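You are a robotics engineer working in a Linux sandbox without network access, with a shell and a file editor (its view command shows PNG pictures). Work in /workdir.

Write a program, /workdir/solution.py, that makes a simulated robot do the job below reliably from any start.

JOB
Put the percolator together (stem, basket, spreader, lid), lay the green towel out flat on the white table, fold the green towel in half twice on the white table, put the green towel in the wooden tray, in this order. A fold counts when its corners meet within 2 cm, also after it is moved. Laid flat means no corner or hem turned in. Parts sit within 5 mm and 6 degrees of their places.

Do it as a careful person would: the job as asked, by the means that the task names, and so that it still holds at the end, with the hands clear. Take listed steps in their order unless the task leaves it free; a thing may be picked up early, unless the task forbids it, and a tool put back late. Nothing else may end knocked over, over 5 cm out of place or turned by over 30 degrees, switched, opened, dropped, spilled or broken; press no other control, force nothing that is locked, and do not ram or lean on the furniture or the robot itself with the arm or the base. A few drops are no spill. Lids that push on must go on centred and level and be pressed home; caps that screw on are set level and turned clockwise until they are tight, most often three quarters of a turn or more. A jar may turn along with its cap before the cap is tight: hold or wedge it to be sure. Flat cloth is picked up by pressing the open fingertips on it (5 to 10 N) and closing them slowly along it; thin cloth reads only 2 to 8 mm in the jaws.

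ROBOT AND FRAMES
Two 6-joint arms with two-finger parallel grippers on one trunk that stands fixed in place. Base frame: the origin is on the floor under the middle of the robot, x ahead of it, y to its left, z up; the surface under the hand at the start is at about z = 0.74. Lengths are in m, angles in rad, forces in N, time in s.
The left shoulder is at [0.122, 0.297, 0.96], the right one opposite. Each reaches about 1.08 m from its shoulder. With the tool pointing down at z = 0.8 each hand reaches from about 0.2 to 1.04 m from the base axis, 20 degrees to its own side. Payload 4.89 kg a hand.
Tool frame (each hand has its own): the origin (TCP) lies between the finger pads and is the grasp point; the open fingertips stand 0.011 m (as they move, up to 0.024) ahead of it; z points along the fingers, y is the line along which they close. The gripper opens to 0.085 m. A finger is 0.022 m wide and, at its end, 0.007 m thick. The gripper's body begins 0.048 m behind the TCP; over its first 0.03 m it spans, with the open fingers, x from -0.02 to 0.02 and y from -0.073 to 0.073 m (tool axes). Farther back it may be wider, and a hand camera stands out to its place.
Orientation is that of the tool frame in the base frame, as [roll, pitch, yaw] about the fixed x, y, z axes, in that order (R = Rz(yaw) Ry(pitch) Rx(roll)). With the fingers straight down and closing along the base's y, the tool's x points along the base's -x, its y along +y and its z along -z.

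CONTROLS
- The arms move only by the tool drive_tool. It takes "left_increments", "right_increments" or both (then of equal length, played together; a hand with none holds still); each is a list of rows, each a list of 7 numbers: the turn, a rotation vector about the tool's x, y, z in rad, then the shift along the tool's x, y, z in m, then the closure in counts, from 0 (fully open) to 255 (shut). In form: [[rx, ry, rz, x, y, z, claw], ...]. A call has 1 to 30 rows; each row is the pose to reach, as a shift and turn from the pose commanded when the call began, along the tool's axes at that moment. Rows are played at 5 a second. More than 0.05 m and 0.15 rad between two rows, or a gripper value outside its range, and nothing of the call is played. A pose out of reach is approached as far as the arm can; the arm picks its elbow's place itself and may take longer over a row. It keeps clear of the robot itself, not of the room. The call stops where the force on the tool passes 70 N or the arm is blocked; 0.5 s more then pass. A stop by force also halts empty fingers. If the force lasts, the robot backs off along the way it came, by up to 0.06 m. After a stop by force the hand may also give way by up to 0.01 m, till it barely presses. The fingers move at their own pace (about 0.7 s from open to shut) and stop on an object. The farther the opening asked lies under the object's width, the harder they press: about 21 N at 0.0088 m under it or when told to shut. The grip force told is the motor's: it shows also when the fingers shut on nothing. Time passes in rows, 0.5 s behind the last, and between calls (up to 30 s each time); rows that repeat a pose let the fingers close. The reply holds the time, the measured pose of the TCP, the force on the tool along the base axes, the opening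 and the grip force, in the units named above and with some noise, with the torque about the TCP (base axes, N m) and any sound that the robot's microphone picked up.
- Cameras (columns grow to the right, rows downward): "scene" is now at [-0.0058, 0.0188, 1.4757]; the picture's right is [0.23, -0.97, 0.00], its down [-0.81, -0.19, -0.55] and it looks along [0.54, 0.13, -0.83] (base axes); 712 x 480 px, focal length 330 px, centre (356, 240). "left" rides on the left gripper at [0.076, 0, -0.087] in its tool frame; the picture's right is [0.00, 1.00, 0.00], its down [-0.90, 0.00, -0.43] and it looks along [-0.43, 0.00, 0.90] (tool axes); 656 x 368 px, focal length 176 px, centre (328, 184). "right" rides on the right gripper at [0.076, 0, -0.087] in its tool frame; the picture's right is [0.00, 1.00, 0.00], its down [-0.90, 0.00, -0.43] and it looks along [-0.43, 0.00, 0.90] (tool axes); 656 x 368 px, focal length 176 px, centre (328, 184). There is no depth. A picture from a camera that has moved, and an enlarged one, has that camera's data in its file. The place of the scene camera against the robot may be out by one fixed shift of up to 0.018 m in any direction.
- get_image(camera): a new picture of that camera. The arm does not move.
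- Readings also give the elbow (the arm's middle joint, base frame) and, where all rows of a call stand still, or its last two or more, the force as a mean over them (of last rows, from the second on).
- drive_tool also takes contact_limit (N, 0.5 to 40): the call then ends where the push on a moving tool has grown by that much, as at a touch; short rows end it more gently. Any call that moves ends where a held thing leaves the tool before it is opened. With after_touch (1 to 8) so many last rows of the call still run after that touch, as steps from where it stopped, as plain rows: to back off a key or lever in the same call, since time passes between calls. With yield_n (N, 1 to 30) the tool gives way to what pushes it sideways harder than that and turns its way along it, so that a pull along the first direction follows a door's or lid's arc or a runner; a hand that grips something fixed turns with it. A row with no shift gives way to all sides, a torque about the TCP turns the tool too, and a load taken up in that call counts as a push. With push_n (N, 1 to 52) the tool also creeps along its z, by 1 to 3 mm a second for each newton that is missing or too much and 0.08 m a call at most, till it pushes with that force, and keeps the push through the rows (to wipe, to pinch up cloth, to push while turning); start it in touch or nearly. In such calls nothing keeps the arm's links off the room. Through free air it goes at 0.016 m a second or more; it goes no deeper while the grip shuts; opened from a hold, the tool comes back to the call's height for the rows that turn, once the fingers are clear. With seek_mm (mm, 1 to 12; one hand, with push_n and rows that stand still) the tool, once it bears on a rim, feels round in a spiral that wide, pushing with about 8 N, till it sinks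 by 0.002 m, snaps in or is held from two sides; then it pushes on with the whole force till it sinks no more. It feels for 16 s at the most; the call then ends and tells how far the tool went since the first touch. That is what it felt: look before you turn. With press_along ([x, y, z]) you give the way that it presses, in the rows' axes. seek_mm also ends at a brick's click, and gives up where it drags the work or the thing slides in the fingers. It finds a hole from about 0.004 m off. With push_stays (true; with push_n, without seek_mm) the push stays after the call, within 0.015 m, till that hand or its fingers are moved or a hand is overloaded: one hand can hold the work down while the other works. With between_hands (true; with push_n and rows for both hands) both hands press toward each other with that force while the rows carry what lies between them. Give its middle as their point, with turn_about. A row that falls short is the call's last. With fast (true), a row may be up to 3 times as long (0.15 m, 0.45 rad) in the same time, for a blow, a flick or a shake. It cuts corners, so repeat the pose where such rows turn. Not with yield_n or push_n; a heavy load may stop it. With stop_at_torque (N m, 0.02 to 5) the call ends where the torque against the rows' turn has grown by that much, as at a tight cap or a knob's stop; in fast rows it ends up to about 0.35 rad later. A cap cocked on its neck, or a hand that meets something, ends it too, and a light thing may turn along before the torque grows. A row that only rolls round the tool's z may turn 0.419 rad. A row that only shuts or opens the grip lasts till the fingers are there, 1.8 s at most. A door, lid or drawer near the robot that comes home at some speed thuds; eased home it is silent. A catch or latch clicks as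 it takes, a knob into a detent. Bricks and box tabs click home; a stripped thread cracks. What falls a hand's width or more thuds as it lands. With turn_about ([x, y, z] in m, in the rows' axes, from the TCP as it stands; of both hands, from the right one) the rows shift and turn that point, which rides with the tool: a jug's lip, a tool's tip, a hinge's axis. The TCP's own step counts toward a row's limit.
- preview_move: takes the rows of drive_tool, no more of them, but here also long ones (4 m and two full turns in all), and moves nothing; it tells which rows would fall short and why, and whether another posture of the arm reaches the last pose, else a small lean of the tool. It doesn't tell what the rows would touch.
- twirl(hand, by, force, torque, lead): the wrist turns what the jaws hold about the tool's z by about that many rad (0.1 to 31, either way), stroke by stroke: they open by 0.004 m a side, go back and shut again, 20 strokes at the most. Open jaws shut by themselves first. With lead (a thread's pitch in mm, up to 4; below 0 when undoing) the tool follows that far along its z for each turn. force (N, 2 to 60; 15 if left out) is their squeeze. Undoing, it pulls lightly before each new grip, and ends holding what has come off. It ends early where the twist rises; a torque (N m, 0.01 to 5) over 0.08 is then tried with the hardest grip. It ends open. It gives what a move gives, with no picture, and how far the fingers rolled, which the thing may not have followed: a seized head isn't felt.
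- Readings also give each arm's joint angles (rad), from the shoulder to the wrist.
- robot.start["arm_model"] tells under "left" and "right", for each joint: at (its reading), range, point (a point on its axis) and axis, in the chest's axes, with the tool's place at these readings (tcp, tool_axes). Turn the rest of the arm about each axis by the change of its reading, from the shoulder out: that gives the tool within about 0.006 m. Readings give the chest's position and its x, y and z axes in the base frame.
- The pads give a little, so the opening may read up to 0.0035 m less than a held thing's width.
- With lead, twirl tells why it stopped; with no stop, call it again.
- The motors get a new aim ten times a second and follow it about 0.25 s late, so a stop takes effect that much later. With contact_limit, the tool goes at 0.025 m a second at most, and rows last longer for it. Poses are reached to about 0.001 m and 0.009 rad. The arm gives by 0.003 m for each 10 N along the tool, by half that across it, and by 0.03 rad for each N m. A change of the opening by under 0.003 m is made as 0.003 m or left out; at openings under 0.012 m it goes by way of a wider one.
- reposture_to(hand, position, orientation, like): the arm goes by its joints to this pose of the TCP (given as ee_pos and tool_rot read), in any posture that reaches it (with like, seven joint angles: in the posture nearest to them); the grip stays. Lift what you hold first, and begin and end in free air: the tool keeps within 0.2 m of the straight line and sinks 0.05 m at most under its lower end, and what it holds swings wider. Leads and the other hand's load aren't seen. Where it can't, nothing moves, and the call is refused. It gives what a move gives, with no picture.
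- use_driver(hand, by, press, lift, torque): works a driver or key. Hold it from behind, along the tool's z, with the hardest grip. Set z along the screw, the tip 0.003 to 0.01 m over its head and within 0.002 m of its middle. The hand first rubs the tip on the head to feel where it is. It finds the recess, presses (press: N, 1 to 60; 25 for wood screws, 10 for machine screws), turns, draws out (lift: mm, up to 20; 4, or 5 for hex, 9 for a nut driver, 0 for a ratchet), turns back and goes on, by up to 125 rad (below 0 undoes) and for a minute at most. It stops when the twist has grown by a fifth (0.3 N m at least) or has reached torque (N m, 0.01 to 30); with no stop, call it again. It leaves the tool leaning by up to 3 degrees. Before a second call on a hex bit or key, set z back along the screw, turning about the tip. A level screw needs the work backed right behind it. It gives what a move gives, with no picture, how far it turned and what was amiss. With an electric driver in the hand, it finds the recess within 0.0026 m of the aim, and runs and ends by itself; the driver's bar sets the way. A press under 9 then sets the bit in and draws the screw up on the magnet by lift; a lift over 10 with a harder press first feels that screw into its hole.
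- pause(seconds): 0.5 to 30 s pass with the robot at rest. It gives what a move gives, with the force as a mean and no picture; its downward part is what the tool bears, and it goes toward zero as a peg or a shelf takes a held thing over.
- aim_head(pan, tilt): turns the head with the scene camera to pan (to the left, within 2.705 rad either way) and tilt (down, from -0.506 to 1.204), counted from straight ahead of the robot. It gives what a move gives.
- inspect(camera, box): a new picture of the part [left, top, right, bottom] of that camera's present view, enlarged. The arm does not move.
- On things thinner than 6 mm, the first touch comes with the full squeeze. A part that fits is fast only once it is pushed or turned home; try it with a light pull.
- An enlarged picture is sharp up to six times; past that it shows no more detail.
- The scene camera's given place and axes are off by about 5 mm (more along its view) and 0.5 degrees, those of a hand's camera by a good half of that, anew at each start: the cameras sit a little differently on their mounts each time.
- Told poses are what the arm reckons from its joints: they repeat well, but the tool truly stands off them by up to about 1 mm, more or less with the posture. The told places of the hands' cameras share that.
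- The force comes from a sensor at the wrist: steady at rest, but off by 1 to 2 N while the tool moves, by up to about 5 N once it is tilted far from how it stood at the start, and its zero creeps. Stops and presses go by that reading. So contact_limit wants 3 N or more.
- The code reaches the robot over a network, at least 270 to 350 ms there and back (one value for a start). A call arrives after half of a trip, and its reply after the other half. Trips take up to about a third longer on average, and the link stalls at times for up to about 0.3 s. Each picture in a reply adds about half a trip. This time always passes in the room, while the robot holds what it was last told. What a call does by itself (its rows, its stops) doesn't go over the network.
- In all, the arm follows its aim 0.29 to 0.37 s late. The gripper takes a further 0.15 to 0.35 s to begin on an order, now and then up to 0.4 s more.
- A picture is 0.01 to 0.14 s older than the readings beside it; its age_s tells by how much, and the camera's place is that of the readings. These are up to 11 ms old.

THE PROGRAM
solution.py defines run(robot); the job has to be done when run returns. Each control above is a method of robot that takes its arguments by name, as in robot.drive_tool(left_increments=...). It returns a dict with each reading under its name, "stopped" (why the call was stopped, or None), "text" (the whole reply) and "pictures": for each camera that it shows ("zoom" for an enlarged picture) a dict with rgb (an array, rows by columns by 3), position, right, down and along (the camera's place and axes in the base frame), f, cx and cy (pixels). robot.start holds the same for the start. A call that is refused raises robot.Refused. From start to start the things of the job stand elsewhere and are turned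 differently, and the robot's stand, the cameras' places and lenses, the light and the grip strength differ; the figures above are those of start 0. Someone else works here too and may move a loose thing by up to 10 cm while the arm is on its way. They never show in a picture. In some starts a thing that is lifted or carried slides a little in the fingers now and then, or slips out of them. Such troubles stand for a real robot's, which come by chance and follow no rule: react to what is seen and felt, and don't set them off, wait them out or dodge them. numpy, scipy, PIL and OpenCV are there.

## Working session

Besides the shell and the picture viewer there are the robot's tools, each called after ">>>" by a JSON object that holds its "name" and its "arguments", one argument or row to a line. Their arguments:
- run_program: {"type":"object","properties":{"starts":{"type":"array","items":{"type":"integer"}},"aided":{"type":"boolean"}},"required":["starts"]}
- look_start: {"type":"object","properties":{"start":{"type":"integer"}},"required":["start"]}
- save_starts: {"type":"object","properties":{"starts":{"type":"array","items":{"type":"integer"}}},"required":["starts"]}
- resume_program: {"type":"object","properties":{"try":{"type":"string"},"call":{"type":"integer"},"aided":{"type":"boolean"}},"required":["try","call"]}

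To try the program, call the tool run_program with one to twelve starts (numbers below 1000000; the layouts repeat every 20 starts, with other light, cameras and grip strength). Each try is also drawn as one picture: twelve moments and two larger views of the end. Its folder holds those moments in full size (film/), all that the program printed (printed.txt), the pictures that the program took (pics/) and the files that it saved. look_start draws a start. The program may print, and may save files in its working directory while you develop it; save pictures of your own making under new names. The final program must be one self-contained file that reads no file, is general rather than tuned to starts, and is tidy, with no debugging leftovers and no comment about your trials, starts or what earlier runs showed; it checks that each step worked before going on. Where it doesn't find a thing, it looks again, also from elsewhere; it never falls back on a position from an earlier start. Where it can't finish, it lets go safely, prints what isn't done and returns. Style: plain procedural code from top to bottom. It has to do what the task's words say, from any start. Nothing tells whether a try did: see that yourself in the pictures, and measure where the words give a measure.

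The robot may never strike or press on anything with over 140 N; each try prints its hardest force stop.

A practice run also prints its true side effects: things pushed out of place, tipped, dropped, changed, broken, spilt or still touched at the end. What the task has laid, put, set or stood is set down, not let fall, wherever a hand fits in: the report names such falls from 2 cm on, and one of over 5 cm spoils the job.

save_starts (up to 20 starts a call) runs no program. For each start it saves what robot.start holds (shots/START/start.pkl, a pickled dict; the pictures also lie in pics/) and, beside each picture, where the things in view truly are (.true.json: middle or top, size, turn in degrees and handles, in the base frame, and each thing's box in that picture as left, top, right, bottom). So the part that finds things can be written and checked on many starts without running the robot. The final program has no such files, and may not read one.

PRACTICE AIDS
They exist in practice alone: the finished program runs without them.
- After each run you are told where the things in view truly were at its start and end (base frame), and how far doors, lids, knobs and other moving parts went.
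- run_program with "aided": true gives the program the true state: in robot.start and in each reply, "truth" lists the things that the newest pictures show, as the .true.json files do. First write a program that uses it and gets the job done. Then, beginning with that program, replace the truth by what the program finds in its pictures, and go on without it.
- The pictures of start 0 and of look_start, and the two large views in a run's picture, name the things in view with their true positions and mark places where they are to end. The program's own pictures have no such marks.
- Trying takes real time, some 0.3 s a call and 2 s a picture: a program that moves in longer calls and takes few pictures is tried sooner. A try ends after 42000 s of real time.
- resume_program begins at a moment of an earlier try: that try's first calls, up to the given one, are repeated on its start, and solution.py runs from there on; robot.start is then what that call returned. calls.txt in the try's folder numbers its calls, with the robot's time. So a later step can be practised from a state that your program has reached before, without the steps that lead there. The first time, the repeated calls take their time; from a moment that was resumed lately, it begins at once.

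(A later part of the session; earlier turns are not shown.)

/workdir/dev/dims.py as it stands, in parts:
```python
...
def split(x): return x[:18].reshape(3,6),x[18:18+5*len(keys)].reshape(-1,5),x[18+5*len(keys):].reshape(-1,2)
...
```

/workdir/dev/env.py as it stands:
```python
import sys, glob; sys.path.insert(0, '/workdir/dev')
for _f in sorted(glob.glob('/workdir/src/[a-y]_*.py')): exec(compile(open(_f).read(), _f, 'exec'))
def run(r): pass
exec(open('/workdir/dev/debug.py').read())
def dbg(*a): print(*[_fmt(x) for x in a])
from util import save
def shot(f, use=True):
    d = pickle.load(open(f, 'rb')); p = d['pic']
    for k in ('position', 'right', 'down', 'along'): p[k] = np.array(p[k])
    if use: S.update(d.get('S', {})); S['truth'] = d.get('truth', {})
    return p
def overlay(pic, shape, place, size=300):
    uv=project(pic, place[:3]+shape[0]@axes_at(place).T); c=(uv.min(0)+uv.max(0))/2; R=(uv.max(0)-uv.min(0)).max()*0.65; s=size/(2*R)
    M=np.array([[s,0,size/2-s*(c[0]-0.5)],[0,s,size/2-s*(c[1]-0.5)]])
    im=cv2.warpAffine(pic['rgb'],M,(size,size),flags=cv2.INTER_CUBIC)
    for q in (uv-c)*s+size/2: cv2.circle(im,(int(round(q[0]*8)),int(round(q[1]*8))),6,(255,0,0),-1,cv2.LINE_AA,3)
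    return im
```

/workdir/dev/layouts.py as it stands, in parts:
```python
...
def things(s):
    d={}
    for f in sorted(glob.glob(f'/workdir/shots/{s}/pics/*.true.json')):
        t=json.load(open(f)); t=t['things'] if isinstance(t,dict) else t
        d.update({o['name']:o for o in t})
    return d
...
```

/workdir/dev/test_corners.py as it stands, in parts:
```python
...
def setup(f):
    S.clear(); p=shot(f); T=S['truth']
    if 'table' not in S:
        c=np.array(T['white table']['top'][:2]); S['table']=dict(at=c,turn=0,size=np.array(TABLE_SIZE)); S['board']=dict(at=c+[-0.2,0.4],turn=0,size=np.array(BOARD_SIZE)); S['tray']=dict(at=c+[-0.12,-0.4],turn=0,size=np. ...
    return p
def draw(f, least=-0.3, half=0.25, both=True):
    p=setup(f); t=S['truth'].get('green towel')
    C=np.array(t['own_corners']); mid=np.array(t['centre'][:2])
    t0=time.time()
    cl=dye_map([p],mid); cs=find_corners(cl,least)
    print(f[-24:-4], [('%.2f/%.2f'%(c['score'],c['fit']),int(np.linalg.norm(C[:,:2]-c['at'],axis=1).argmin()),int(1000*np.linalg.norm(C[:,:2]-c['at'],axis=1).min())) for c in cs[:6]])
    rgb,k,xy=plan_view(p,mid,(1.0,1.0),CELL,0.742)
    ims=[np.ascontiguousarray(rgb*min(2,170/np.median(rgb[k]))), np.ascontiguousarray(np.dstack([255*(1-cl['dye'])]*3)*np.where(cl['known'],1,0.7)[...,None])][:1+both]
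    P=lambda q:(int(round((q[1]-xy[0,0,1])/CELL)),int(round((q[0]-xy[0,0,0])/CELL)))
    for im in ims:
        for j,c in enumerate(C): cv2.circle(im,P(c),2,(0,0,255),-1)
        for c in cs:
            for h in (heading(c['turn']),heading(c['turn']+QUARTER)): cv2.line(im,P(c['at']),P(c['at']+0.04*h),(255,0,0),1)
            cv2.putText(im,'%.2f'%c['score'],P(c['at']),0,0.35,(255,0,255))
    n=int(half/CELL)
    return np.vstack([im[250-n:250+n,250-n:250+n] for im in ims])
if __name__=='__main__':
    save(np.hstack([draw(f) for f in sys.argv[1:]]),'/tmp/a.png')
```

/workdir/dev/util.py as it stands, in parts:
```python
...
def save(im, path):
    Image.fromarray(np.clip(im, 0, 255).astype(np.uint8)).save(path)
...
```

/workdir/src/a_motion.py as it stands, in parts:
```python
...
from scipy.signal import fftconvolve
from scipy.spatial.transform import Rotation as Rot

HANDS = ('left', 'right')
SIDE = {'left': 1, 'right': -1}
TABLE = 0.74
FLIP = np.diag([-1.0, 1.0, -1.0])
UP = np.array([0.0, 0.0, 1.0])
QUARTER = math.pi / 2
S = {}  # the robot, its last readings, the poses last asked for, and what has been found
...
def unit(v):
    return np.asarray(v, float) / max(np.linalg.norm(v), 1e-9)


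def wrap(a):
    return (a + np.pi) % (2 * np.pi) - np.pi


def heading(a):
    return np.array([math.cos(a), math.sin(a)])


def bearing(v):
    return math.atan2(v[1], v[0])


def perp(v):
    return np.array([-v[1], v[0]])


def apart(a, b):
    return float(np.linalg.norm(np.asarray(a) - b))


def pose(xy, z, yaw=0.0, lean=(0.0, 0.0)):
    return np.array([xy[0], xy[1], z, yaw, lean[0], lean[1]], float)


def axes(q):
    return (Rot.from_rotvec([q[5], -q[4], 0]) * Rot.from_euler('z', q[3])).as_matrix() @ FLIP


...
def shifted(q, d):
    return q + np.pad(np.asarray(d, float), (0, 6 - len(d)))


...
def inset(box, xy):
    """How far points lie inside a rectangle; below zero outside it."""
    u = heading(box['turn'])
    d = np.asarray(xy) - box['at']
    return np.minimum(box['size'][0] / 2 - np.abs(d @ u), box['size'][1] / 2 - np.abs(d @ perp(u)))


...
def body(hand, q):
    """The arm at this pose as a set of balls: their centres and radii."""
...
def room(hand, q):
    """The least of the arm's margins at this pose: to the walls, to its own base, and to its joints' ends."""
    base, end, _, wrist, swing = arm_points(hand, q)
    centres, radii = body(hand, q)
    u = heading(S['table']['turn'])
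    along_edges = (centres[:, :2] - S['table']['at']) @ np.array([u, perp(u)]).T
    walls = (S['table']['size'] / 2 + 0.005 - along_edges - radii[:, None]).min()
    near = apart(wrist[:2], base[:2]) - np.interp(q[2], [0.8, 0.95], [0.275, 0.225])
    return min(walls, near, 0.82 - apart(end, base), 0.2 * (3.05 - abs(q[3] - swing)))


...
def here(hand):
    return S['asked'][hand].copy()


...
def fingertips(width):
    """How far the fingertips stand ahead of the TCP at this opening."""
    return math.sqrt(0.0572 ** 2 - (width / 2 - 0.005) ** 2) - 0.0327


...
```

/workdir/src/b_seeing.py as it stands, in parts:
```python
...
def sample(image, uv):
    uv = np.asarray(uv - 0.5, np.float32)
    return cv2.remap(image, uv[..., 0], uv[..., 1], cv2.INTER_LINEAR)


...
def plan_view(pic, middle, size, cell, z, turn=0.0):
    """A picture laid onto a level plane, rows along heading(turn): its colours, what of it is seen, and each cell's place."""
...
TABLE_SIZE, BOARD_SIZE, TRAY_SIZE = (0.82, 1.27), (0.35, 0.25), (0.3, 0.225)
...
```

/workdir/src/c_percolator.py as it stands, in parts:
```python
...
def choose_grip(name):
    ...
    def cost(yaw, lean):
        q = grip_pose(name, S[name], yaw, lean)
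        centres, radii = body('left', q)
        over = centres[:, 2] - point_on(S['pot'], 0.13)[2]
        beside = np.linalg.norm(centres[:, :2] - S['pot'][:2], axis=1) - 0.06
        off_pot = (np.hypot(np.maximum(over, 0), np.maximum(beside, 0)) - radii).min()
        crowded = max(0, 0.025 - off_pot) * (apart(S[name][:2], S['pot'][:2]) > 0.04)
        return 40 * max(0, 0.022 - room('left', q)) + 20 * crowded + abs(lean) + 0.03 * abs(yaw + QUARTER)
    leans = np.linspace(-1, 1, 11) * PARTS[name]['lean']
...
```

View /tmp/a.png

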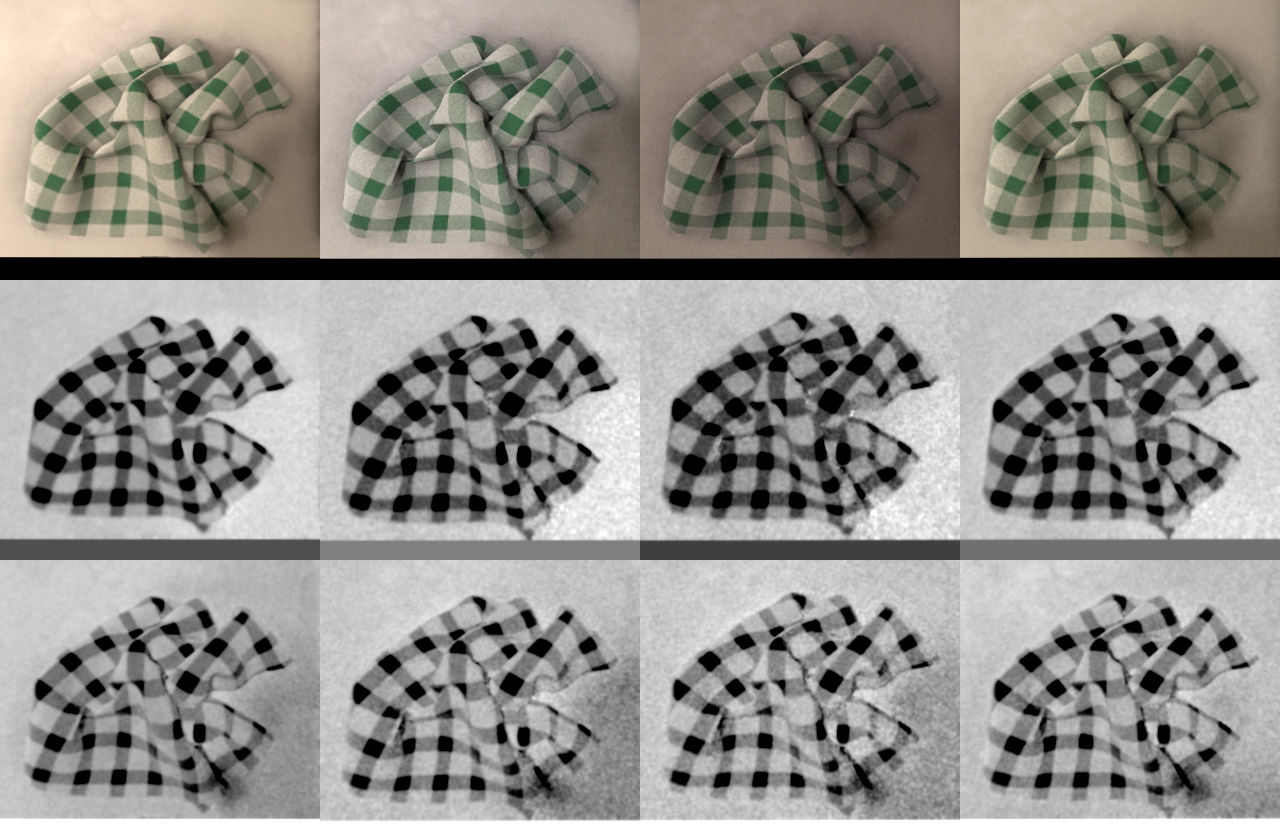

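```bash
cd /workdir && cat > src/d_cloth_seeing.py <<'E'


# ---------------------------------------------------------------- seeing the towel
# The towel is checked. Along two of its hems runs the edge of a green stripe; the other two are white.

LONG, SHORT, PERIOD, STRIPE = 0.445, 0.292, 0.0395, 0.016
FIRST_STRIPE = (-0.003, 0.02)  # from a green and from a white hem to the middle of the nearest stripe
CELL = 0.002


def clear_of_things(xy):
    """How far points lie inside the bare part of the table."""
    return np.minimum(inset(S['table'], xy), -np.maximum(inset(S['board'], xy), inset(S['tray'], xy)))


def dye_map(pics, middle, z=TABLE + 0.002):
    """A map of the towel's dye: 0 for white, 0.6 in a stripe, 1 where stripes cross."""
    dye = known = False
    for pic in pics:
        rgb, seen, xy = plan_view(pic, middle, (1.0, 1.0), CELL, z)
        seen &= (inset(S['table'], xy) > 0) & (inset(S['board'], xy) < -0.008)
        r, g, b = np.log(rgb + 6).transpose(2, 0, 1)
        hue = 1.6 * g - r - 0.6 * b
        hue = np.maximum(seen * (hue - np.median(hue[seen] if seen.any() else hue)), -0.03).astype(np.float32)
        ground = cv2.blur(cv2.morphologyEx(cv2.blur(hue, (5, 5)), cv2.MORPH_OPEN, np.ones((27, 27))), (15, 15))
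        dye, known = np.where(known, dye, seen * (hue - ground)), known | seen
    full = max(0.4, np.percentile(dye[dye > 0.1], 90)) if np.any(dye > 0.1) else 1.0
    return {'dye': np.interp(dye / full, [0.06, 0.18, 0.35, 0.85], [0, 0.6, 0.7, 1]).astype(np.float32), 'known': known, 'xy': xy}


def stripes(t, first):
    return np.clip((STRIPE / 2 - np.abs((t - first + PERIOD / 2) % PERIOD - PERIOD / 2)) / 0.004 + 0.5, 0, 1)


def find_corners(cloth, least=0.2):
    """Corners that lie open on the table, best first. Seen from a corner, the cloth lies left of its first hem."""
    rows, cols = np.nonzero(cloth['dye'] > 0.8)
    if len(rows) < 20:
        return []
    middle = np.array([cols.min() + cols.max(), rows.min() + rows.max()]) / 2
    n, length, turns = int(2 * np.hypot(cols - middle[0], rows - middle[1]).max()) + 80, LEN, 120
    t = np.arange(-OUT, INN + 1)[None] * CELL
    profiles = [(np.clip(t / 0.004 + 0.5, 0, 1) * (0.25 + 0.5 * stripes(t, first))).astype(np.float32) for first in FIRST_STRIPE]
    window = np.s_[max(0, rows.min() - 20):rows.max() + 20, max(0, cols.min() - 20):cols.max() + 20]
    xy, left, right, beyond = cloth['xy'][window], [], [], []
    for k in range(turns):
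        c, s = heading(2 * np.pi * k / turns)
        M = np.array([[c, s, 0], [-s, c, 0]])
        M[:, 2] = middle - M[:, :2] @ [n / 2, n / 2]
        dye = cv2.warpAffine(cloth['dye'], M, (n, n), flags=cv2.INTER_LINEAR | cv2.WARP_INVERSE_MAP)
        run = np.pad(cv2.blur(dye, (1, length), anchor=(0, 0)), ((0, 0), (OUT, INN)))
        hem = np.max([1 - cv2.matchTemplate(run, p, cv2.TM_SQDIFF) / (p.var() * p.size) for p in profiles], 0)
        spill = np.roll(cv2.blur(dye, (14, 12), anchor=(7, 11)), 3, 0)
        M[:, 2] -= [window[1].start, window[0].start]
        for maps, m in ((left, hem), (right, np.roll(hem, length - 1, 0)), (beyond, spill)):
            maps.append(cv2.warpAffine(m, M, xy.shape[1::-1], borderValue=-1))
    found = []
    for k in range(turns):
        others = np.arange(k + turns // 4 - 5, k + turns // 4 + 6)
        second = np.array([right[(j + turns // 2) % turns] - SP * beyond[j % turns] - 0.004 * (j - others[5]) ** 2 for j in others])
        score = (left[k] - SP * beyond[k] + second.max(0)) / 2
        for _ in range(4):
            _, best, _, (col, row) = cv2.minMaxLoc(score)
            if best > least:
                hems = [heading(2 * np.pi * j / turns) for j in (k, others[second[:, row, col].argmax()])]
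                found.append({'at': xy[row, col], 'hems': hems, 'score': best, 'fit': left[k][row, col]})
            cv2.circle(score, (col, row), 20, -1, -1)
    corners = []
    for corner in sorted(found, key=lambda c: -c['score']):
        if all(apart(corner['at'], c['at']) > 0.035 for c in corners):
            corners.append(corner)
    return corners
LEN,OUT,INN,SP=22,8,14,3
E
sed -i "s/for h in (heading(c\['turn'\]),heading(c\['turn'\]+QUARTER))/for h in c['hems']/; s/least=-0.3/least=0.3/" dev/test_corners.py
python3 dev/test_corners.py runs/036_start0/shot001.pkl runs/036_start3/shot002.pkl runs/036_start8/shot003.pkl runs/036_start14/shot001.pkl runs/023_start0/shot001.pkl runs/031_start0/shot003.pkl
```

```text
s/036_start0/shot001 [('0.85/0.81', 2, 81), ('0.84/0.86', 3, 1), ('0.79/0.87', 2, 135), ('0.78/0.81', 1, 72), ('0.78/0.76', 2, 120), ('0.78/0.77', 2, 84)]
s/036_start3/shot002 [('0.85/0.86', 3, 11), ('0.84/0.85', 2, 135), ('0.83/0.85', 2, 109), ('0.82/0.77', 2, 82), ('0.81/0.79', 2, 84), ('0.80/0.93', 0, 11)]
s/036_start8/shot003 [('0.89/0.91', 3, 5), ('0.86/0.85', 2, 142), ('0.85/0.81', 0, 42), ('0.85/0.95', 0, 9), ('0.83/0.91', 2, 48), ('0.81/0.79', 2, 89)]
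/036_start14/shot001 [('0.87/0.84', 2, 81), ('0.87/0.84', 3, 7), ('0.80/0.86', 2, 136), ('0.79/0.79', 2, 115), ('0.78/0.93', 0, 18), ('0.78/0.68', 0, 64)]
s/023_start0/shot001 [('0.82/0.83', 1, 4), ('0.79/0.64', 2, 18), ('0.79/0.80', 3, 72), ('0.79/0.82', 2, 54), ('0.78/0.77', 3, 111), ('0.77/0.79', 2, 214)]
s/031_start0/shot003 [('0.91/0.88', 2, 210), ('0.82/0.82', 1, 210), ('0.82/0.90', 2, 58), ('0.81/0.81', 1, 34), ('0.77/0.77', 1, 228), ('0.77/0.78', 3, 264)]
```

View /tmp/a.png

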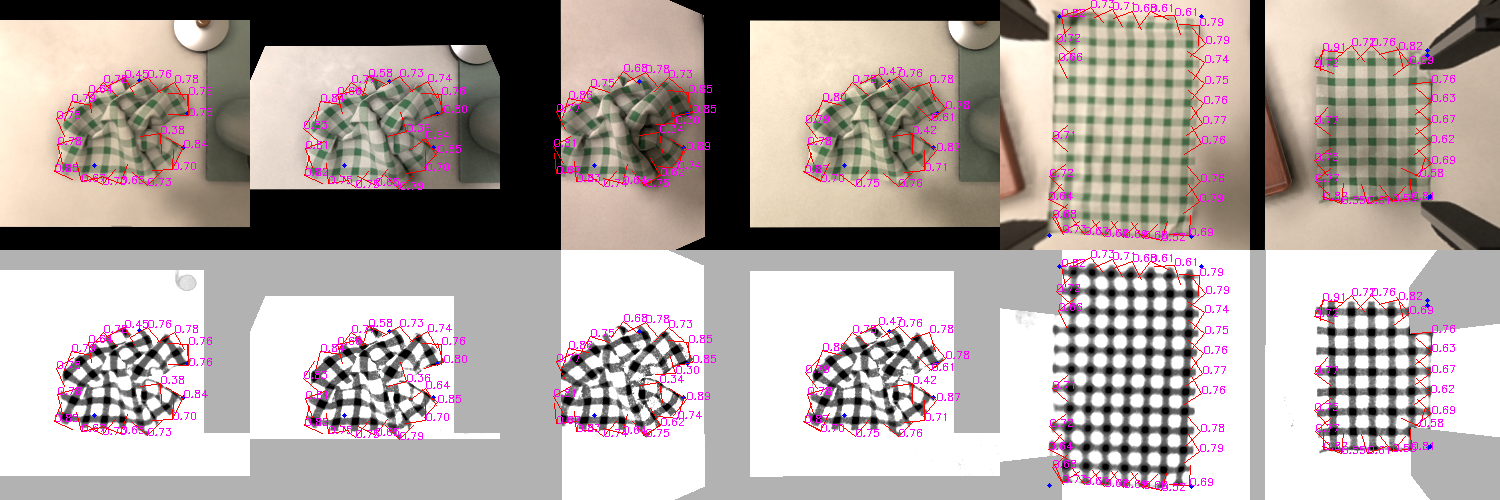

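```bash
cd /workdir && python3 - <<'E'
p='src/d_cloth_seeing.py'; s=open(p).read()
s=s[:s.index('def stripes(t, first)')]+'''def dye_at(cloth, xy):
    return sample(cloth['dye'], ((xy - cloth['xy'][0, 0]) / CELL + 0.5)[..., ::-1])


def weave(a, b, firsts):
    """The dye at distances a and b inside two hems."""
    sa, sb = [np.clip((STRIPE / 2 - np.abs((t - first + PERIOD / 2) % PERIOD - PERIOD / 2)) / 0.004 + 0.5, 0, 1) for t, first in zip((a, b), firsts)]
    return (np.clip(np.minimum(a, b) / 0.004 + 0.5, 0, 1) * (0.6 * (sa + sb) - 0.2 * sa * sb)).astype(np.float32)


def find_corners(cloth, least=0.2):
    """Corners that lie open on the table, best first. Seen from a corner, the cloth lies left of its first hem."""
    points = cloth['xy'][cloth['dye'] > 0.8]
    if len(points) < 20:
        return []
    t = np.arange(-14, 29) * CELL
    a, b = np.meshgrid(t, t, indexing='ij')
    weight = (np.exp(-(a * a + b * b) / (2 * SIG ** 2)) * np.where(np.minimum(a, b) < 0, OUT, 1)).astype(np.float32)
    models = [weave(a, b, (i, j)) for i in FIRST_STRIPE for j in FIRST_STRIPE]
    rough = []
    for turn in np.radians(np.arange(0, 360, 6)):
        U = np.array([heading(turn), perp(heading(turn))])
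        spans = [np.arange(along.min() - 0.06, along.max() + 0.07, CELL) for along in (points @ U.T).T]
        grid = np.dstack(np.meshgrid(*spans, indexing='ij')) @ U
        dye = dye_at(cloth, grid)
        power = cv2.matchTemplate(dye * dye, weight, cv2.TM_CCORR)
        for kind, model in enumerate(models):
            score = (2 * cv2.matchTemplate(dye, weight * model, cv2.TM_CCORR) - power) / (weight * model ** 2).sum()
            rows, cols = np.nonzero((score == cv2.dilate(score, np.ones((15, 15)))) & (score > 0.25))
            rough += [(score[r, c], kind, grid[r + 14, c + 14], turn) for r, c in zip(rows, cols)]
    tried, found = [], []
    for rigid, kind, at, turn in sorted(rough, key=lambda r: -r[0]):
        if len(tried) < 30 and all(k != kind or apart(at, p) > 0.012 for k, p in tried):
            tried.append((kind, at))
            scale = np.sqrt(weight / (weight * models[kind] ** 2).sum())

            def misses(x):
                u, v = x[4] * heading(x[2]), x[5] * heading(x[3])
                gaps = scale * (dye_at(cloth, at + 0.03 * x[:2] + a[..., None] * u + b[..., None] * v) - models[kind])
                return np.append(gaps, PRI * np.array([x[3] - x[2] - QUARTER, x[4] - 1, x[5] - 1, 2 * max(0, x[4] - 1), 2 * max(0, x[5] - 1)]))
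            best = least_squares(lambda x: misses(x + [-1, -1, turn - 1, turn + QUARTER - 1, 0, 0]), np.ones(6), diff_step=0.02, max_nfev=12)
            x = best.x + [-1, -1, turn - 1, turn + QUARTER - 1, 0, 0]
            found.append({'at': at + 0.03 * x[:2], 'hems': [heading(x[2]), heading(x[3])], 'score': 1 - 2 * best.cost, 'fit': rigid, 'kind': kind})
    corners = []
    for corner in sorted(found, key=lambda c: -c['score']):
        if corner['score'] > least and all(apart(corner['at'], c['at']) > 0.035 for c in corners):
            corners.append(corner)
    return corners
SIG,OUT,PRI=0.03,2,0.35
'''
s=s.replace("0.0395, 0.016","0.0395, 0.0175")
open(p,'w').write(s)
E
sed -i "s/least=0.3/least=0.55/" dev/test_corners.py
time python3 dev/test_corners.py runs/036_start0/shot001.pkl runs/036_start3/shot002.pkl runs/036_start8/shot003.pkl runs/036_start14/shot001.pkl runs/023_start0/shot001.pkl runs/031_start0/shot003.pkl
```

```text
s/036_start0/shot001 [('0.92/0.65', 2, 79), ('0.86/0.74', 0, 9), ('0.84/0.78', 3, 3), ('0.80/0.47', 2, 105), ('0.79/0.57', 1, 61)]
s/036_start3/shot002 [('0.89/0.70', 2, 83), ('0.82/0.73', 0, 14), ('0.81/0.46', 2, 106), ('0.80/0.77', 3, 8), ('0.75/0.54', 1, 67), ('0.57/0.57', 3, 106)]
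s/036_start8/shot003 [('0.86/0.82', 0, 14), ('0.83/0.82', 3, 4), ('0.80/0.60', 1, 61), ('0.78/0.65', 2, 69), ('0.77/0.54', 2, 111)]
/036_start14/shot001 [('0.92/0.65', 2, 79), ('0.85/0.77', 0, 14), ('0.83/0.60', 3, 7), ('0.80/0.47', 2, 104), ('0.77/0.56', 1, 64)]
s/023_start0/shot001 [('0.88/0.74', 3, 9), ('0.87/0.61', 1, 6), ('0.84/0.49', 2, 9), ('0.80/0.77', 0, 17), ('0.65/0.43', 0, 63)]
s/031_start0/shot003 [('0.85/0.55', 2, 37), ('0.85/0.81', 1, 34), ('0.84/0.53', 2, 221), ('0.83/0.78', 1, 208), ('0.75/0.67', 3, 54), ('0.59/0.58', 0, 51)]
real	0m3.446s
user	0m5.429s
sys	0m0.188s
```

View /tmp/a.png

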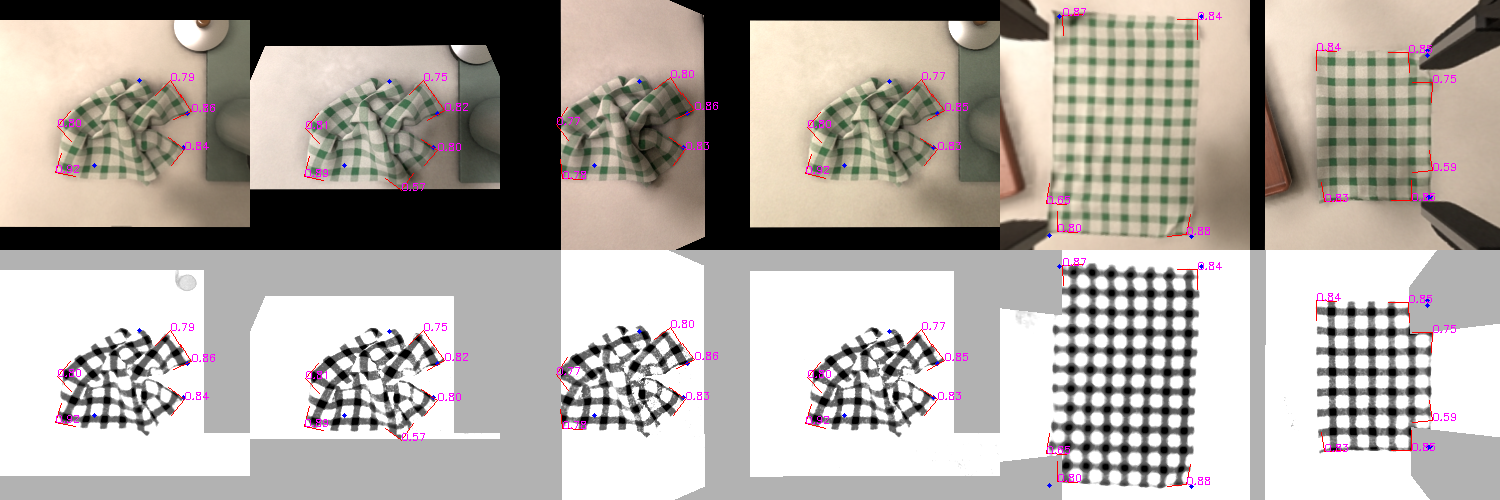

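```bash
cd /workdir && python3 - <<'E'
exec(open('/workdir/dev/test_corners.py').read().split("if __name__")[0])
ims=[]
for f in ['runs/036_start0/shot002.pkl','runs/036_start14/shot003.pkl']:
    p=setup(f); t=S['truth']['green towel']; mid=np.array(t['centre'][:2])
    cl=dye_map([p],mid); cs=find_corners(cl,0.55)
    row=[]
    for c in cs[:5]:
        u,v=c['hems']
        rgb,seen,xy=plan_view(p,c['at']+0.02*(u+v),(0.1,0.1),0.00035,0.742,bearing(u))
        im=np.ascontiguousarray(rgb*1.3); P=lambda q:tuple(int(x) for x in np.unravel_index(np.linalg.norm(xy-q,axis=2).argmin(),xy.shape[:2])[::-1])
        for h in (u,v): cv2.line(im,P(c['at']),P(c['at']+0.05*h),(255,0,0),1)
        cv2.putText(im,'%.2f %.2f k%d'%(c['score'],c['fit'],c['kind']),(5,15),0,0.5,(255,0,255))
        row.append(im)
    ims.append(np.hstack(row+[row[0]*0]*(5-len(row))))
save(np.vstack(ims),'/tmp/a.png')
E
```

```text
(no output)
```

View /tmp/a.png

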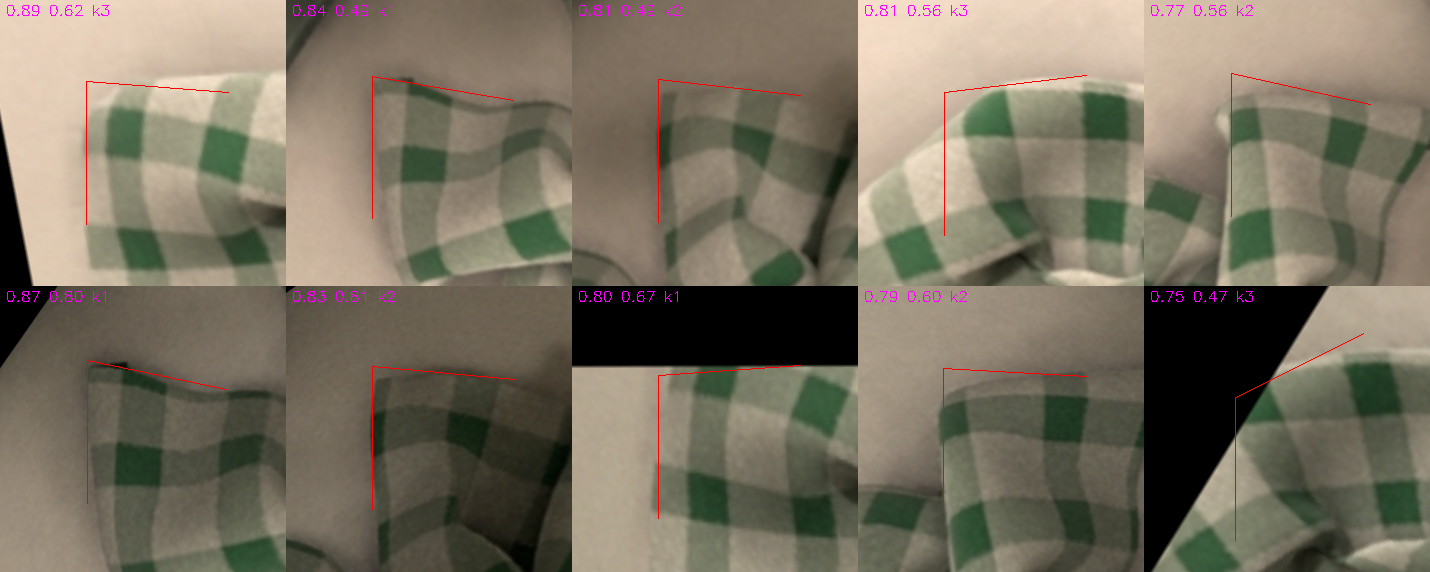

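```bash
cd /workdir && python3 - <<'E'
exec(open('/workdir/dev/test_corners.py').read().split("if __name__")[0])
from scipy.signal import find_peaks
for f in ['runs/023_start0/shot001.pkl']:
    p=setup(f); t=S['truth']['green towel']; C=np.array(t['own_corners']); print(C)
    cl=dye_map([p],C.mean(0)[:2])
    u=unit(C[3]+C[2]-C[0]-C[1])[:2]; v=perp(u)
    if v@(C[1]-C[0])[:2]<0: v=-v
    m=C.mean(0)[:2]
    for name,d,e,L,W in (('short dir (from hem 0-1)',u,v,0.18,0.16),('long dir (from hem 0-3)',v,u,0.26,0.1)):
        s=np.arange(-L,L,0.001); w=np.arange(-W,W,0.002)
        prof=dye_at(cl,m+s[:,None,None]*d+w[None,:,None]*e).mean(1)
        pk,_=find_peaks(cv2.GaussianBlur(prof,(0,0),3).ravel(),prominence=0.08)
        on=np.flatnonzero(prof>0.12); print(name,'ends',s[on[0]].round(3),s[on[-1]].round(3),'peaks',s[pk].round(3),'corners',((C[:,:2]-m)@d).round(3), 'period',np.diff(s[pk])[1:].mean().round(4))
E
```

```text
[[ 0.751 -0.057  0.747]
 [ 0.315 -0.036  0.773]
 [ 0.314  0.247  0.741]
 [ 0.754  0.227  0.741]]
short dir (from hem 0-1) ends -0.145 0.14 peaks [-0.109 -0.071 -0.032  0.006  0.045  0.084  0.123] corners [-0.151 -0.132  0.151  0.132] period 0.0388
long dir (from hem 0-3) ends -0.221 0.22 peaks [-0.215 -0.184 -0.145 -0.106 -0.067 -0.028  0.011  0.05   0.089  0.128  0.167  0.204] corners [-0.218  0.218  0.22  -0.22 ] period 0.0388
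```

```bash
cd /workdir && ls runs/021_start0/pics runs/031_start0/pics runs/035_start0/pics | tr '\n' ' '; python3 - <<'E'
exec(open('/workdir/dev/test_corners.py').read().split("if __name__")[0])
ims=[]
for f,size in (('runs/023_start0/shot001.pkl',(0.5,0.36)),('runs/031_start0/shot003.pkl',(0.5,0.36)),('runs/032_start0/shot005.pkl',(0.5,0.3))):
    p=setup(f); t=S['truth']['green towel']; C=np.array(t['own_corners']); mid=np.array(t['centre'][:2])
    rgb,seen,xy=plan_view(p,mid,size,0.0007,0.742); im=np.ascontiguousarray(rgb*1.2)
    for k,c in enumerate(C):
        r,cc=(c[:2]-xy[0,0])/0.0007; cv2.circle(im,(int(cc),int(r)),3,(255,0,0),1); cv2.putText(im,str(k),(int(cc)+5,int(r)),0,0.5,(255,0,0))
    ims.append(im)
save(np.hstack(ims),'/tmp/a.png')
E
```

```text
runs/021_start0/pics: 082_scene.json 082_scene.png 086_left.json 086_left.png 087_zoom.json 087_zoom.png  runs/031_start0/pics: 106_zoom.json 106_zoom.png 108_zoom.json 108_zoom.png 114_right.json 114_right.png  runs/035_start0/pics: 145_right.json 145_right.png 147_zoom.json 147_zoom.png 149_zoom.json 149_zoom.png 151_zoom.json 151_zoom.png 156_right.json 156_right.png 
```

View /tmp/a.png

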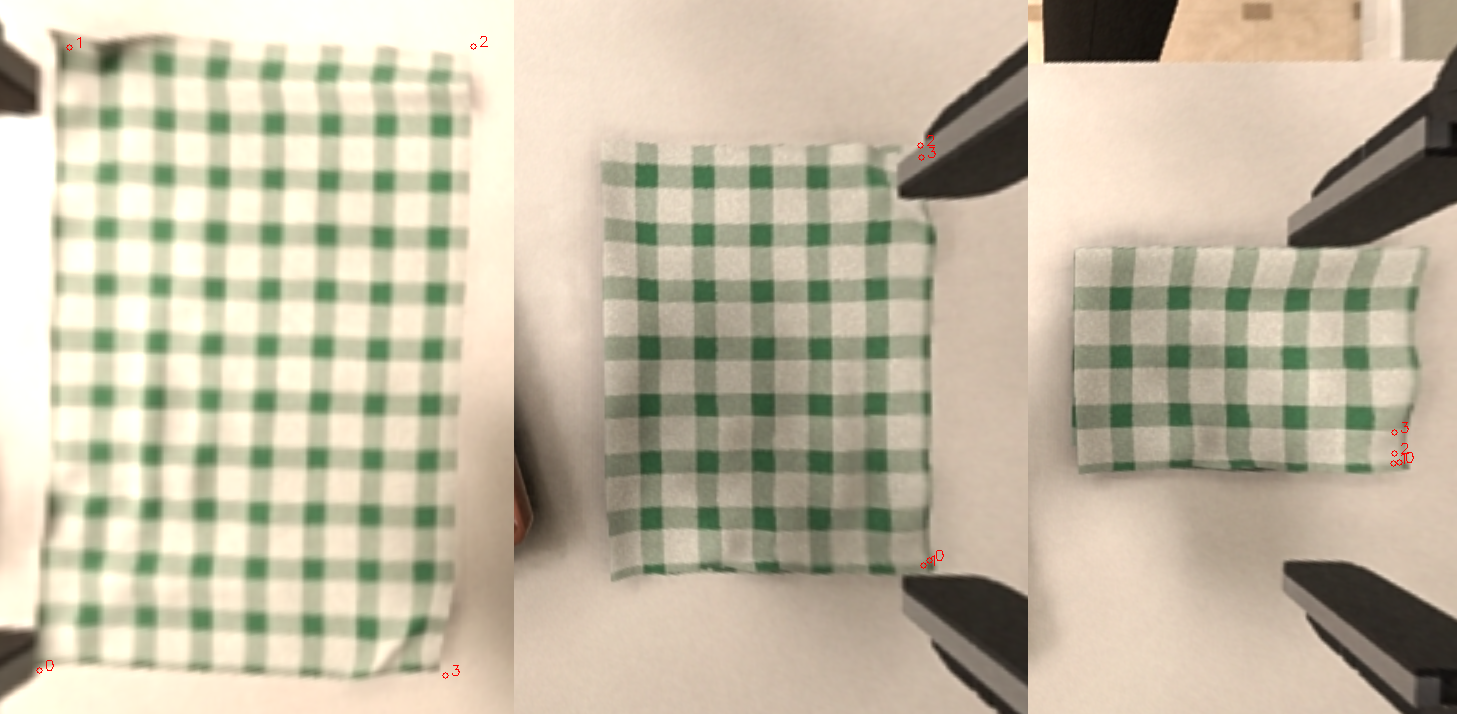

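```bash
cd /workdir && python3 - <<'E'
p='src/a_motion.py'; s=open(p).read()
s=s.replace('''    """The least of the arm's margins at this pose: to the walls, to its own base, and to its joints' ends."""''','''    """The least of the arm's margins at this pose: to the walls, the finished percolator, its own base and its joints' ends."""''')
s=s.replace('''    return min(walls, near, 0.82 - apart(end, base), 0.2 * (3.05 - abs(q[3] - swing)))
''','''    pot = off_pot(centres, radii, 0.07, 0.165) if S.get('assembled') else 1.0
    return min(walls, pot, near, 0.82 - apart(end, base), 0.2 * (3.05 - abs(q[3] - swing)))


def off_pot(centres, radii, radius, height):
    beside, over = np.linalg.norm(centres[:, :2] - S['pot'][:2], axis=1) - radius, centres[:, 2] - S['pot'][2] - height
    return (np.hypot(np.maximum(over, 0), np.maximum(beside, 0)) - radii).min()


def margin(poses):
    """The least room of the hands given, and of their arms to each other."""
    (a, ra), (b, rb) = [body(h, poses.get(h, S['asked'][h])) for h in HANDS]
    between = (cdist(a, b) - ra[:, None] - rb).min() - 0.008
    return min(between, *(room(h, q) for h, q in poses.items()))
''')
s=s.replace("from scipy.spatial.transform","from scipy.spatial.distance import cdist\nfrom scipy.spatial.transform")
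s=s.replace('''def axes(q):
    return (Rot.from_rotvec([q[5], -q[4], 0]) * Rot.from_euler('z', q[3])).as_matrix() @ FLIP
''','''def axes(q):
    return cv2.Rodrigues(np.array([q[5], -q[4], 0]))[0] @ cv2.Rodrigues(q[3] * UP)[0] @ FLIP
''')
open(p,'w').write(s)
p='src/c_percolator.py'; s=open(p).read()
a=s.index("        centres, radii = body('left', q)\n"); b=s.index("        return 40 * max")
s=s[:a]+"        crowded = max(0, 0.025 - off_pot(*body('left', q), 0.06, 0.13)) * (apart(S[name][:2], S['pot'][:2]) > 0.04)\n"+s[b:]
open(p,'w').write(s)
p='src/d_cloth_seeing.py'; s=open(p).read()
s=s.replace("0.445, 0.292, 0.0395, 0.0175","0.442, 0.287, 0.039, 0.017").replace("FIRST_STRIPE = (-0.003, 0.02)","FIRST_STRIPE = (-0.004, 0.018)")
open(p,'w').write(s)
E
cat > src/e_cloth_moves.py <<'E'


# ---------------------------------------------------------------- handling cloth
# A hold tells how the cloth is carried: 'way' is the bearing along which it would be laid down, with the cloth
# trailing behind; 'hands' gives each hand's distance to the left of that line, and its yaw counted from it.

SHUT = fingertips(0)


def reaching(hand, xy, height, yaw, most=1.3):
    """The pose with the shut fingertips this high over a point, leaning no more than the arm needs."""
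    outward, best = unit(xy - np.array([0.06, 0.42 * SIDE[hand]])), (-9, None)
    for lean in np.arange(0, most + 0.01, 0.13):
        q = pose(xy, TABLE + height, yaw, lean * outward * (1 if apart(xy, [0.06, 0.42 * SIDE[hand]]) > 0.45 else -1))
        q = shifted(q, -SHUT * axes(q)[:, 2])
        best = max(best, (room(hand, q), q), key=lambda b: b[0])
        if best[0] >= 0.025:
            break
    return best[1]


def tip(hand):
    return here(hand)[:3] + SHUT * axes(here(hand))[:, 2]


def holding(hold, middle, height, way, most=1.3):
    return {h: reaching(h, middle + beside * perp(heading(way)), height, way + yaw, most) for h, (beside, yaw) in hold['hands'].items()}


def present_hold(hands, way):
    middle = np.mean([tip(h)[:2] for h in hands], 0)
    return {'way': way, 'middle': middle, 'hands': {h: ((tip(h)[:2] - middle) @ perp(heading(way)), here(h)[3] - way) for h in hands}}


def lay_profile(length, last):
    """Distances still to go and heights, for laying down cloth that hangs this long: it brushes the table, and is then paid out."""
    rest = (length - 0.047 - last) / 0.88
    steps = [(rest + 0.14, length + 0.02), (rest + 0.12, length), (rest + 0.06, length - 0.017), (rest, length - 0.047)]
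    return steps + [(rest * t, last + 0.88 * rest * t) for t in (0.67, 0.33, 0)]


def plan_lay(holds, length, width, wish, last=0.008):
    """The best of these holds, with the way and the end point for laying cloth on the bare table, and the poses that do it.
    wish gives a further cost for the laid cloth's middle and way."""
    profile, options = lay_profile(length, last), []
    ends = np.mgrid[0.3:0.95:0.025, -0.5:0.6:0.02].reshape(2, -1).T
    along, across = [t.reshape(-1, 1) for t in np.mgrid[0:1:9j, -0.5:0.5:7j]]
    for way in np.arange(24) * np.pi / 12:
        u = heading(way)
        sheet = across * width * perp(u)
        clear = clear_of_things(ends[:, None] + sheet + (0.035 - along * (length + 0.035)) * u).min(1)
        swept = ends[:, None] + sheet - along * profile[0][0] * u
        off = np.linalg.norm(swept - S['pot'][:2], axis=2).min(1) - 0.1
        cost = 30 * np.maximum(0, 0.025 - clear) + 30 * np.maximum(0, -off) + 2 * np.maximum(0, -clear_of_things(swept).min(1)) + wish(ends - length / 2 * u, way)
        for hold in holds:
            turn = wrap(way - hold['way'])
            options += [(cost[k] + 0.03 * abs(turn), hold, hold['way'] + turn, ends[k]) for k in np.argsort(cost)[:60:4]]
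    best = (np.inf,)
    for cost, hold, way, end in sorted(options, key=lambda o: o[0]):
        if cost >= best[0]:
            break
        start, keys = end - profile[0][0] * heading(way), []
        steps = [(end - s * heading(way), height, way, 1.3 if s else 0.27) for s, height in profile]
        steps[:0] = [(hold['middle'] + t * (start - hold['middle']), profile[0][1], hold['way'] + t * (way - hold['way']), 1.3) for t in (0.2, 0.4, 0.6, 0.8)]
        for step in steps[::-1]:
            keys.insert(0, holding(hold, *step))
            cost += 30 * max(0, 0.02 - margin(keys[0])) + (0.02 if keys[1:] else 0.5) * max(np.hypot(*q[4:]) for q in keys[0].values())
            if cost >= best[0]:
                break
        else:
            best = (cost, keys, end, way)
    return best
E
cat > dev/test_plan.py <<'E'
exec(open('/workdir/dev/env.py').read())
from layouts import things
def setup(s):
    T={o['name']:o for o in things(s)} if not isinstance(things(s),dict) else things(s)
    c=np.array(T['white table']['top'][:2]); tr=T['linen tray']
    S.update(table=dict(at=c,turn=0,size=np.array(TABLE_SIZE)), board=dict(at=c+[-0.2,0.4],turn=0,size=np.array(BOARD_SIZE)), tray=dict(at=np.array(tr['top'][:2]),turn=math.radians(tr['yaw']+90),size=np.array(TRAY_SIZE)), pot=np.array([*(c+[-0.14,0.34]),0.749,0,0,0]), assembled=True)
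    S['asked']={h:pose((0.35,0.5*SIDE[h]),1.1) for h in HANDS}
    return c
if __name__=='__main__':
  for s in (8,3,11,1,7,6,0,9):
    c=setup(s); out=[]
    mid=np.array([c[0]-0.15,c[1]+0.02])
    for span,length,width in ((SHORT-0.022,LONG-0.032,SHORT),(LONG-0.022,SHORT-0.032,LONG)):
        for way in (0,np.pi):
            sg=1 if way==0 else -1
            hold={'way':way,'middle':mid,'hands':{'left':(sg*span/2,-QUARTER-way),'right':(-sg*span/2,QUARTER-way)}}
            t0=time.time()
            cost,keys,end,w=plan_lay([hold],length,width,lambda m,w:0.5*np.linalg.norm(m-mid,axis=1))
            out.append('c%.2f way%4d end(%.2f %.2f) m%.3f lean%.1f %.0fs'%(cost,math.degrees(w),*end,min(margin(k) for k in keys),max(np.hypot(*q[4:]) for k in keys for q in k.values()),time.time()-t0))
    print(s,c,' | '.join(out))
E
cat dev/layouts.py | head -8; python3 dev/test_plan.py
```

```text
import json,glob,numpy as np
def things(s):
    d={}
    for f in sorted(glob.glob(f'/workdir/shots/{s}/pics/*.true.json')):
        t=json.load(open(f)); t=t['things'] if isinstance(t,dict) else t
        d.update({o['name']:o for o in t})
    return d
if __name__=='__main__':
8 [0.825 0.195] c0.20 way -15 end(0.90 0.10) m0.026 lean0.0 0s | c0.14 way 165 end(0.53 0.26) m0.025 lean1.0 1s | c0.19 way   0 end(0.93 0.20) m0.030 lean0.3 0s | c0.04 way 180 end(0.55 0.20) m0.029 lean0.5 0s
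3 [0.775 0.195] c0.14 way -15 end(0.93 0.10) m0.043 lean0.1 0s | c0.10 way 180 end(0.42 0.22) m0.025 lean1.0 1s | c0.03 way -15 end(0.78 0.16) m0.045 lean0.0 0s | c0.03 way 180 end(0.50 0.20) m0.035 lean0.5 0s
11 [0.625 0.045] c0.05 way   0 end(0.78 0.06) m0.060 lean0.0 0s | c0.03 way 180 end(0.30 0.06) m0.027 lean0.4 0s | c0.03 way -15 end(0.62 0.00) m0.052 lean0.0 0s | c0.04 way 180 end(0.33 0.04) m0.025 lean1.2 0s
1 [ 0.675 -0.005] c0.05 way   0 end(0.82 0.02) m0.077 lean0.0 0s | c0.02 way 180 end(0.33 0.02) m0.028 lean0.4 0s | c0.03 way -15 end(0.68 -0.04) m0.045 lean0.0 0s | c0.02 way 195 end(0.40 -0.04) m0.045 lean0.0 0s
7 [0.675 0.145] c0.05 way   0 end(0.82 0.16) m0.031 lean0.0 0s | c0.06 way 165 end(0.38 0.22) m0.029 lean0.5 0s | c0.03 way -15 end(0.68 0.10) m0.052 lean0.0 0s | c0.03 way 180 end(0.38 0.12) m0.026 lean0.0 0s
6 [0.725 0.145] c0.06 way -15 end(0.88 0.12) m0.045 lean0.0 0s | c0.07 way 180 end(0.38 0.16) m0.027 lean0.8 0s | c0.03 way -15 end(0.73 0.10) m0.052 lean0.0 0s | c0.02 way 180 end(0.45 0.16) m0.028 lean0.5 0s
0 [0.675 0.145] c0.05 way   0 end(0.82 0.16) m0.031 lean0.0 0s | c0.06 way 165 end(0.38 0.22) m0.029 lean0.5 0s | c0.04 way   0 end(0.73 0.16) m0.032 lean0.0 0s | c0.03 way 195 end(0.40 0.10) m0.034 lean0.1 0s
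9 [0.775 0.045] c0.08 way   0 end(0.90 -0.04) m0.026 lean0.0 0s | c0.07 way 180 end(0.42 0.06) m0.026 lean0.8 0s | c0.03 way -15 end(0.78 0.00) m0.052 lean0.0 0s | c0.02 way 180 end(0.50 0.06) m0.029 lean0.8 0s
```

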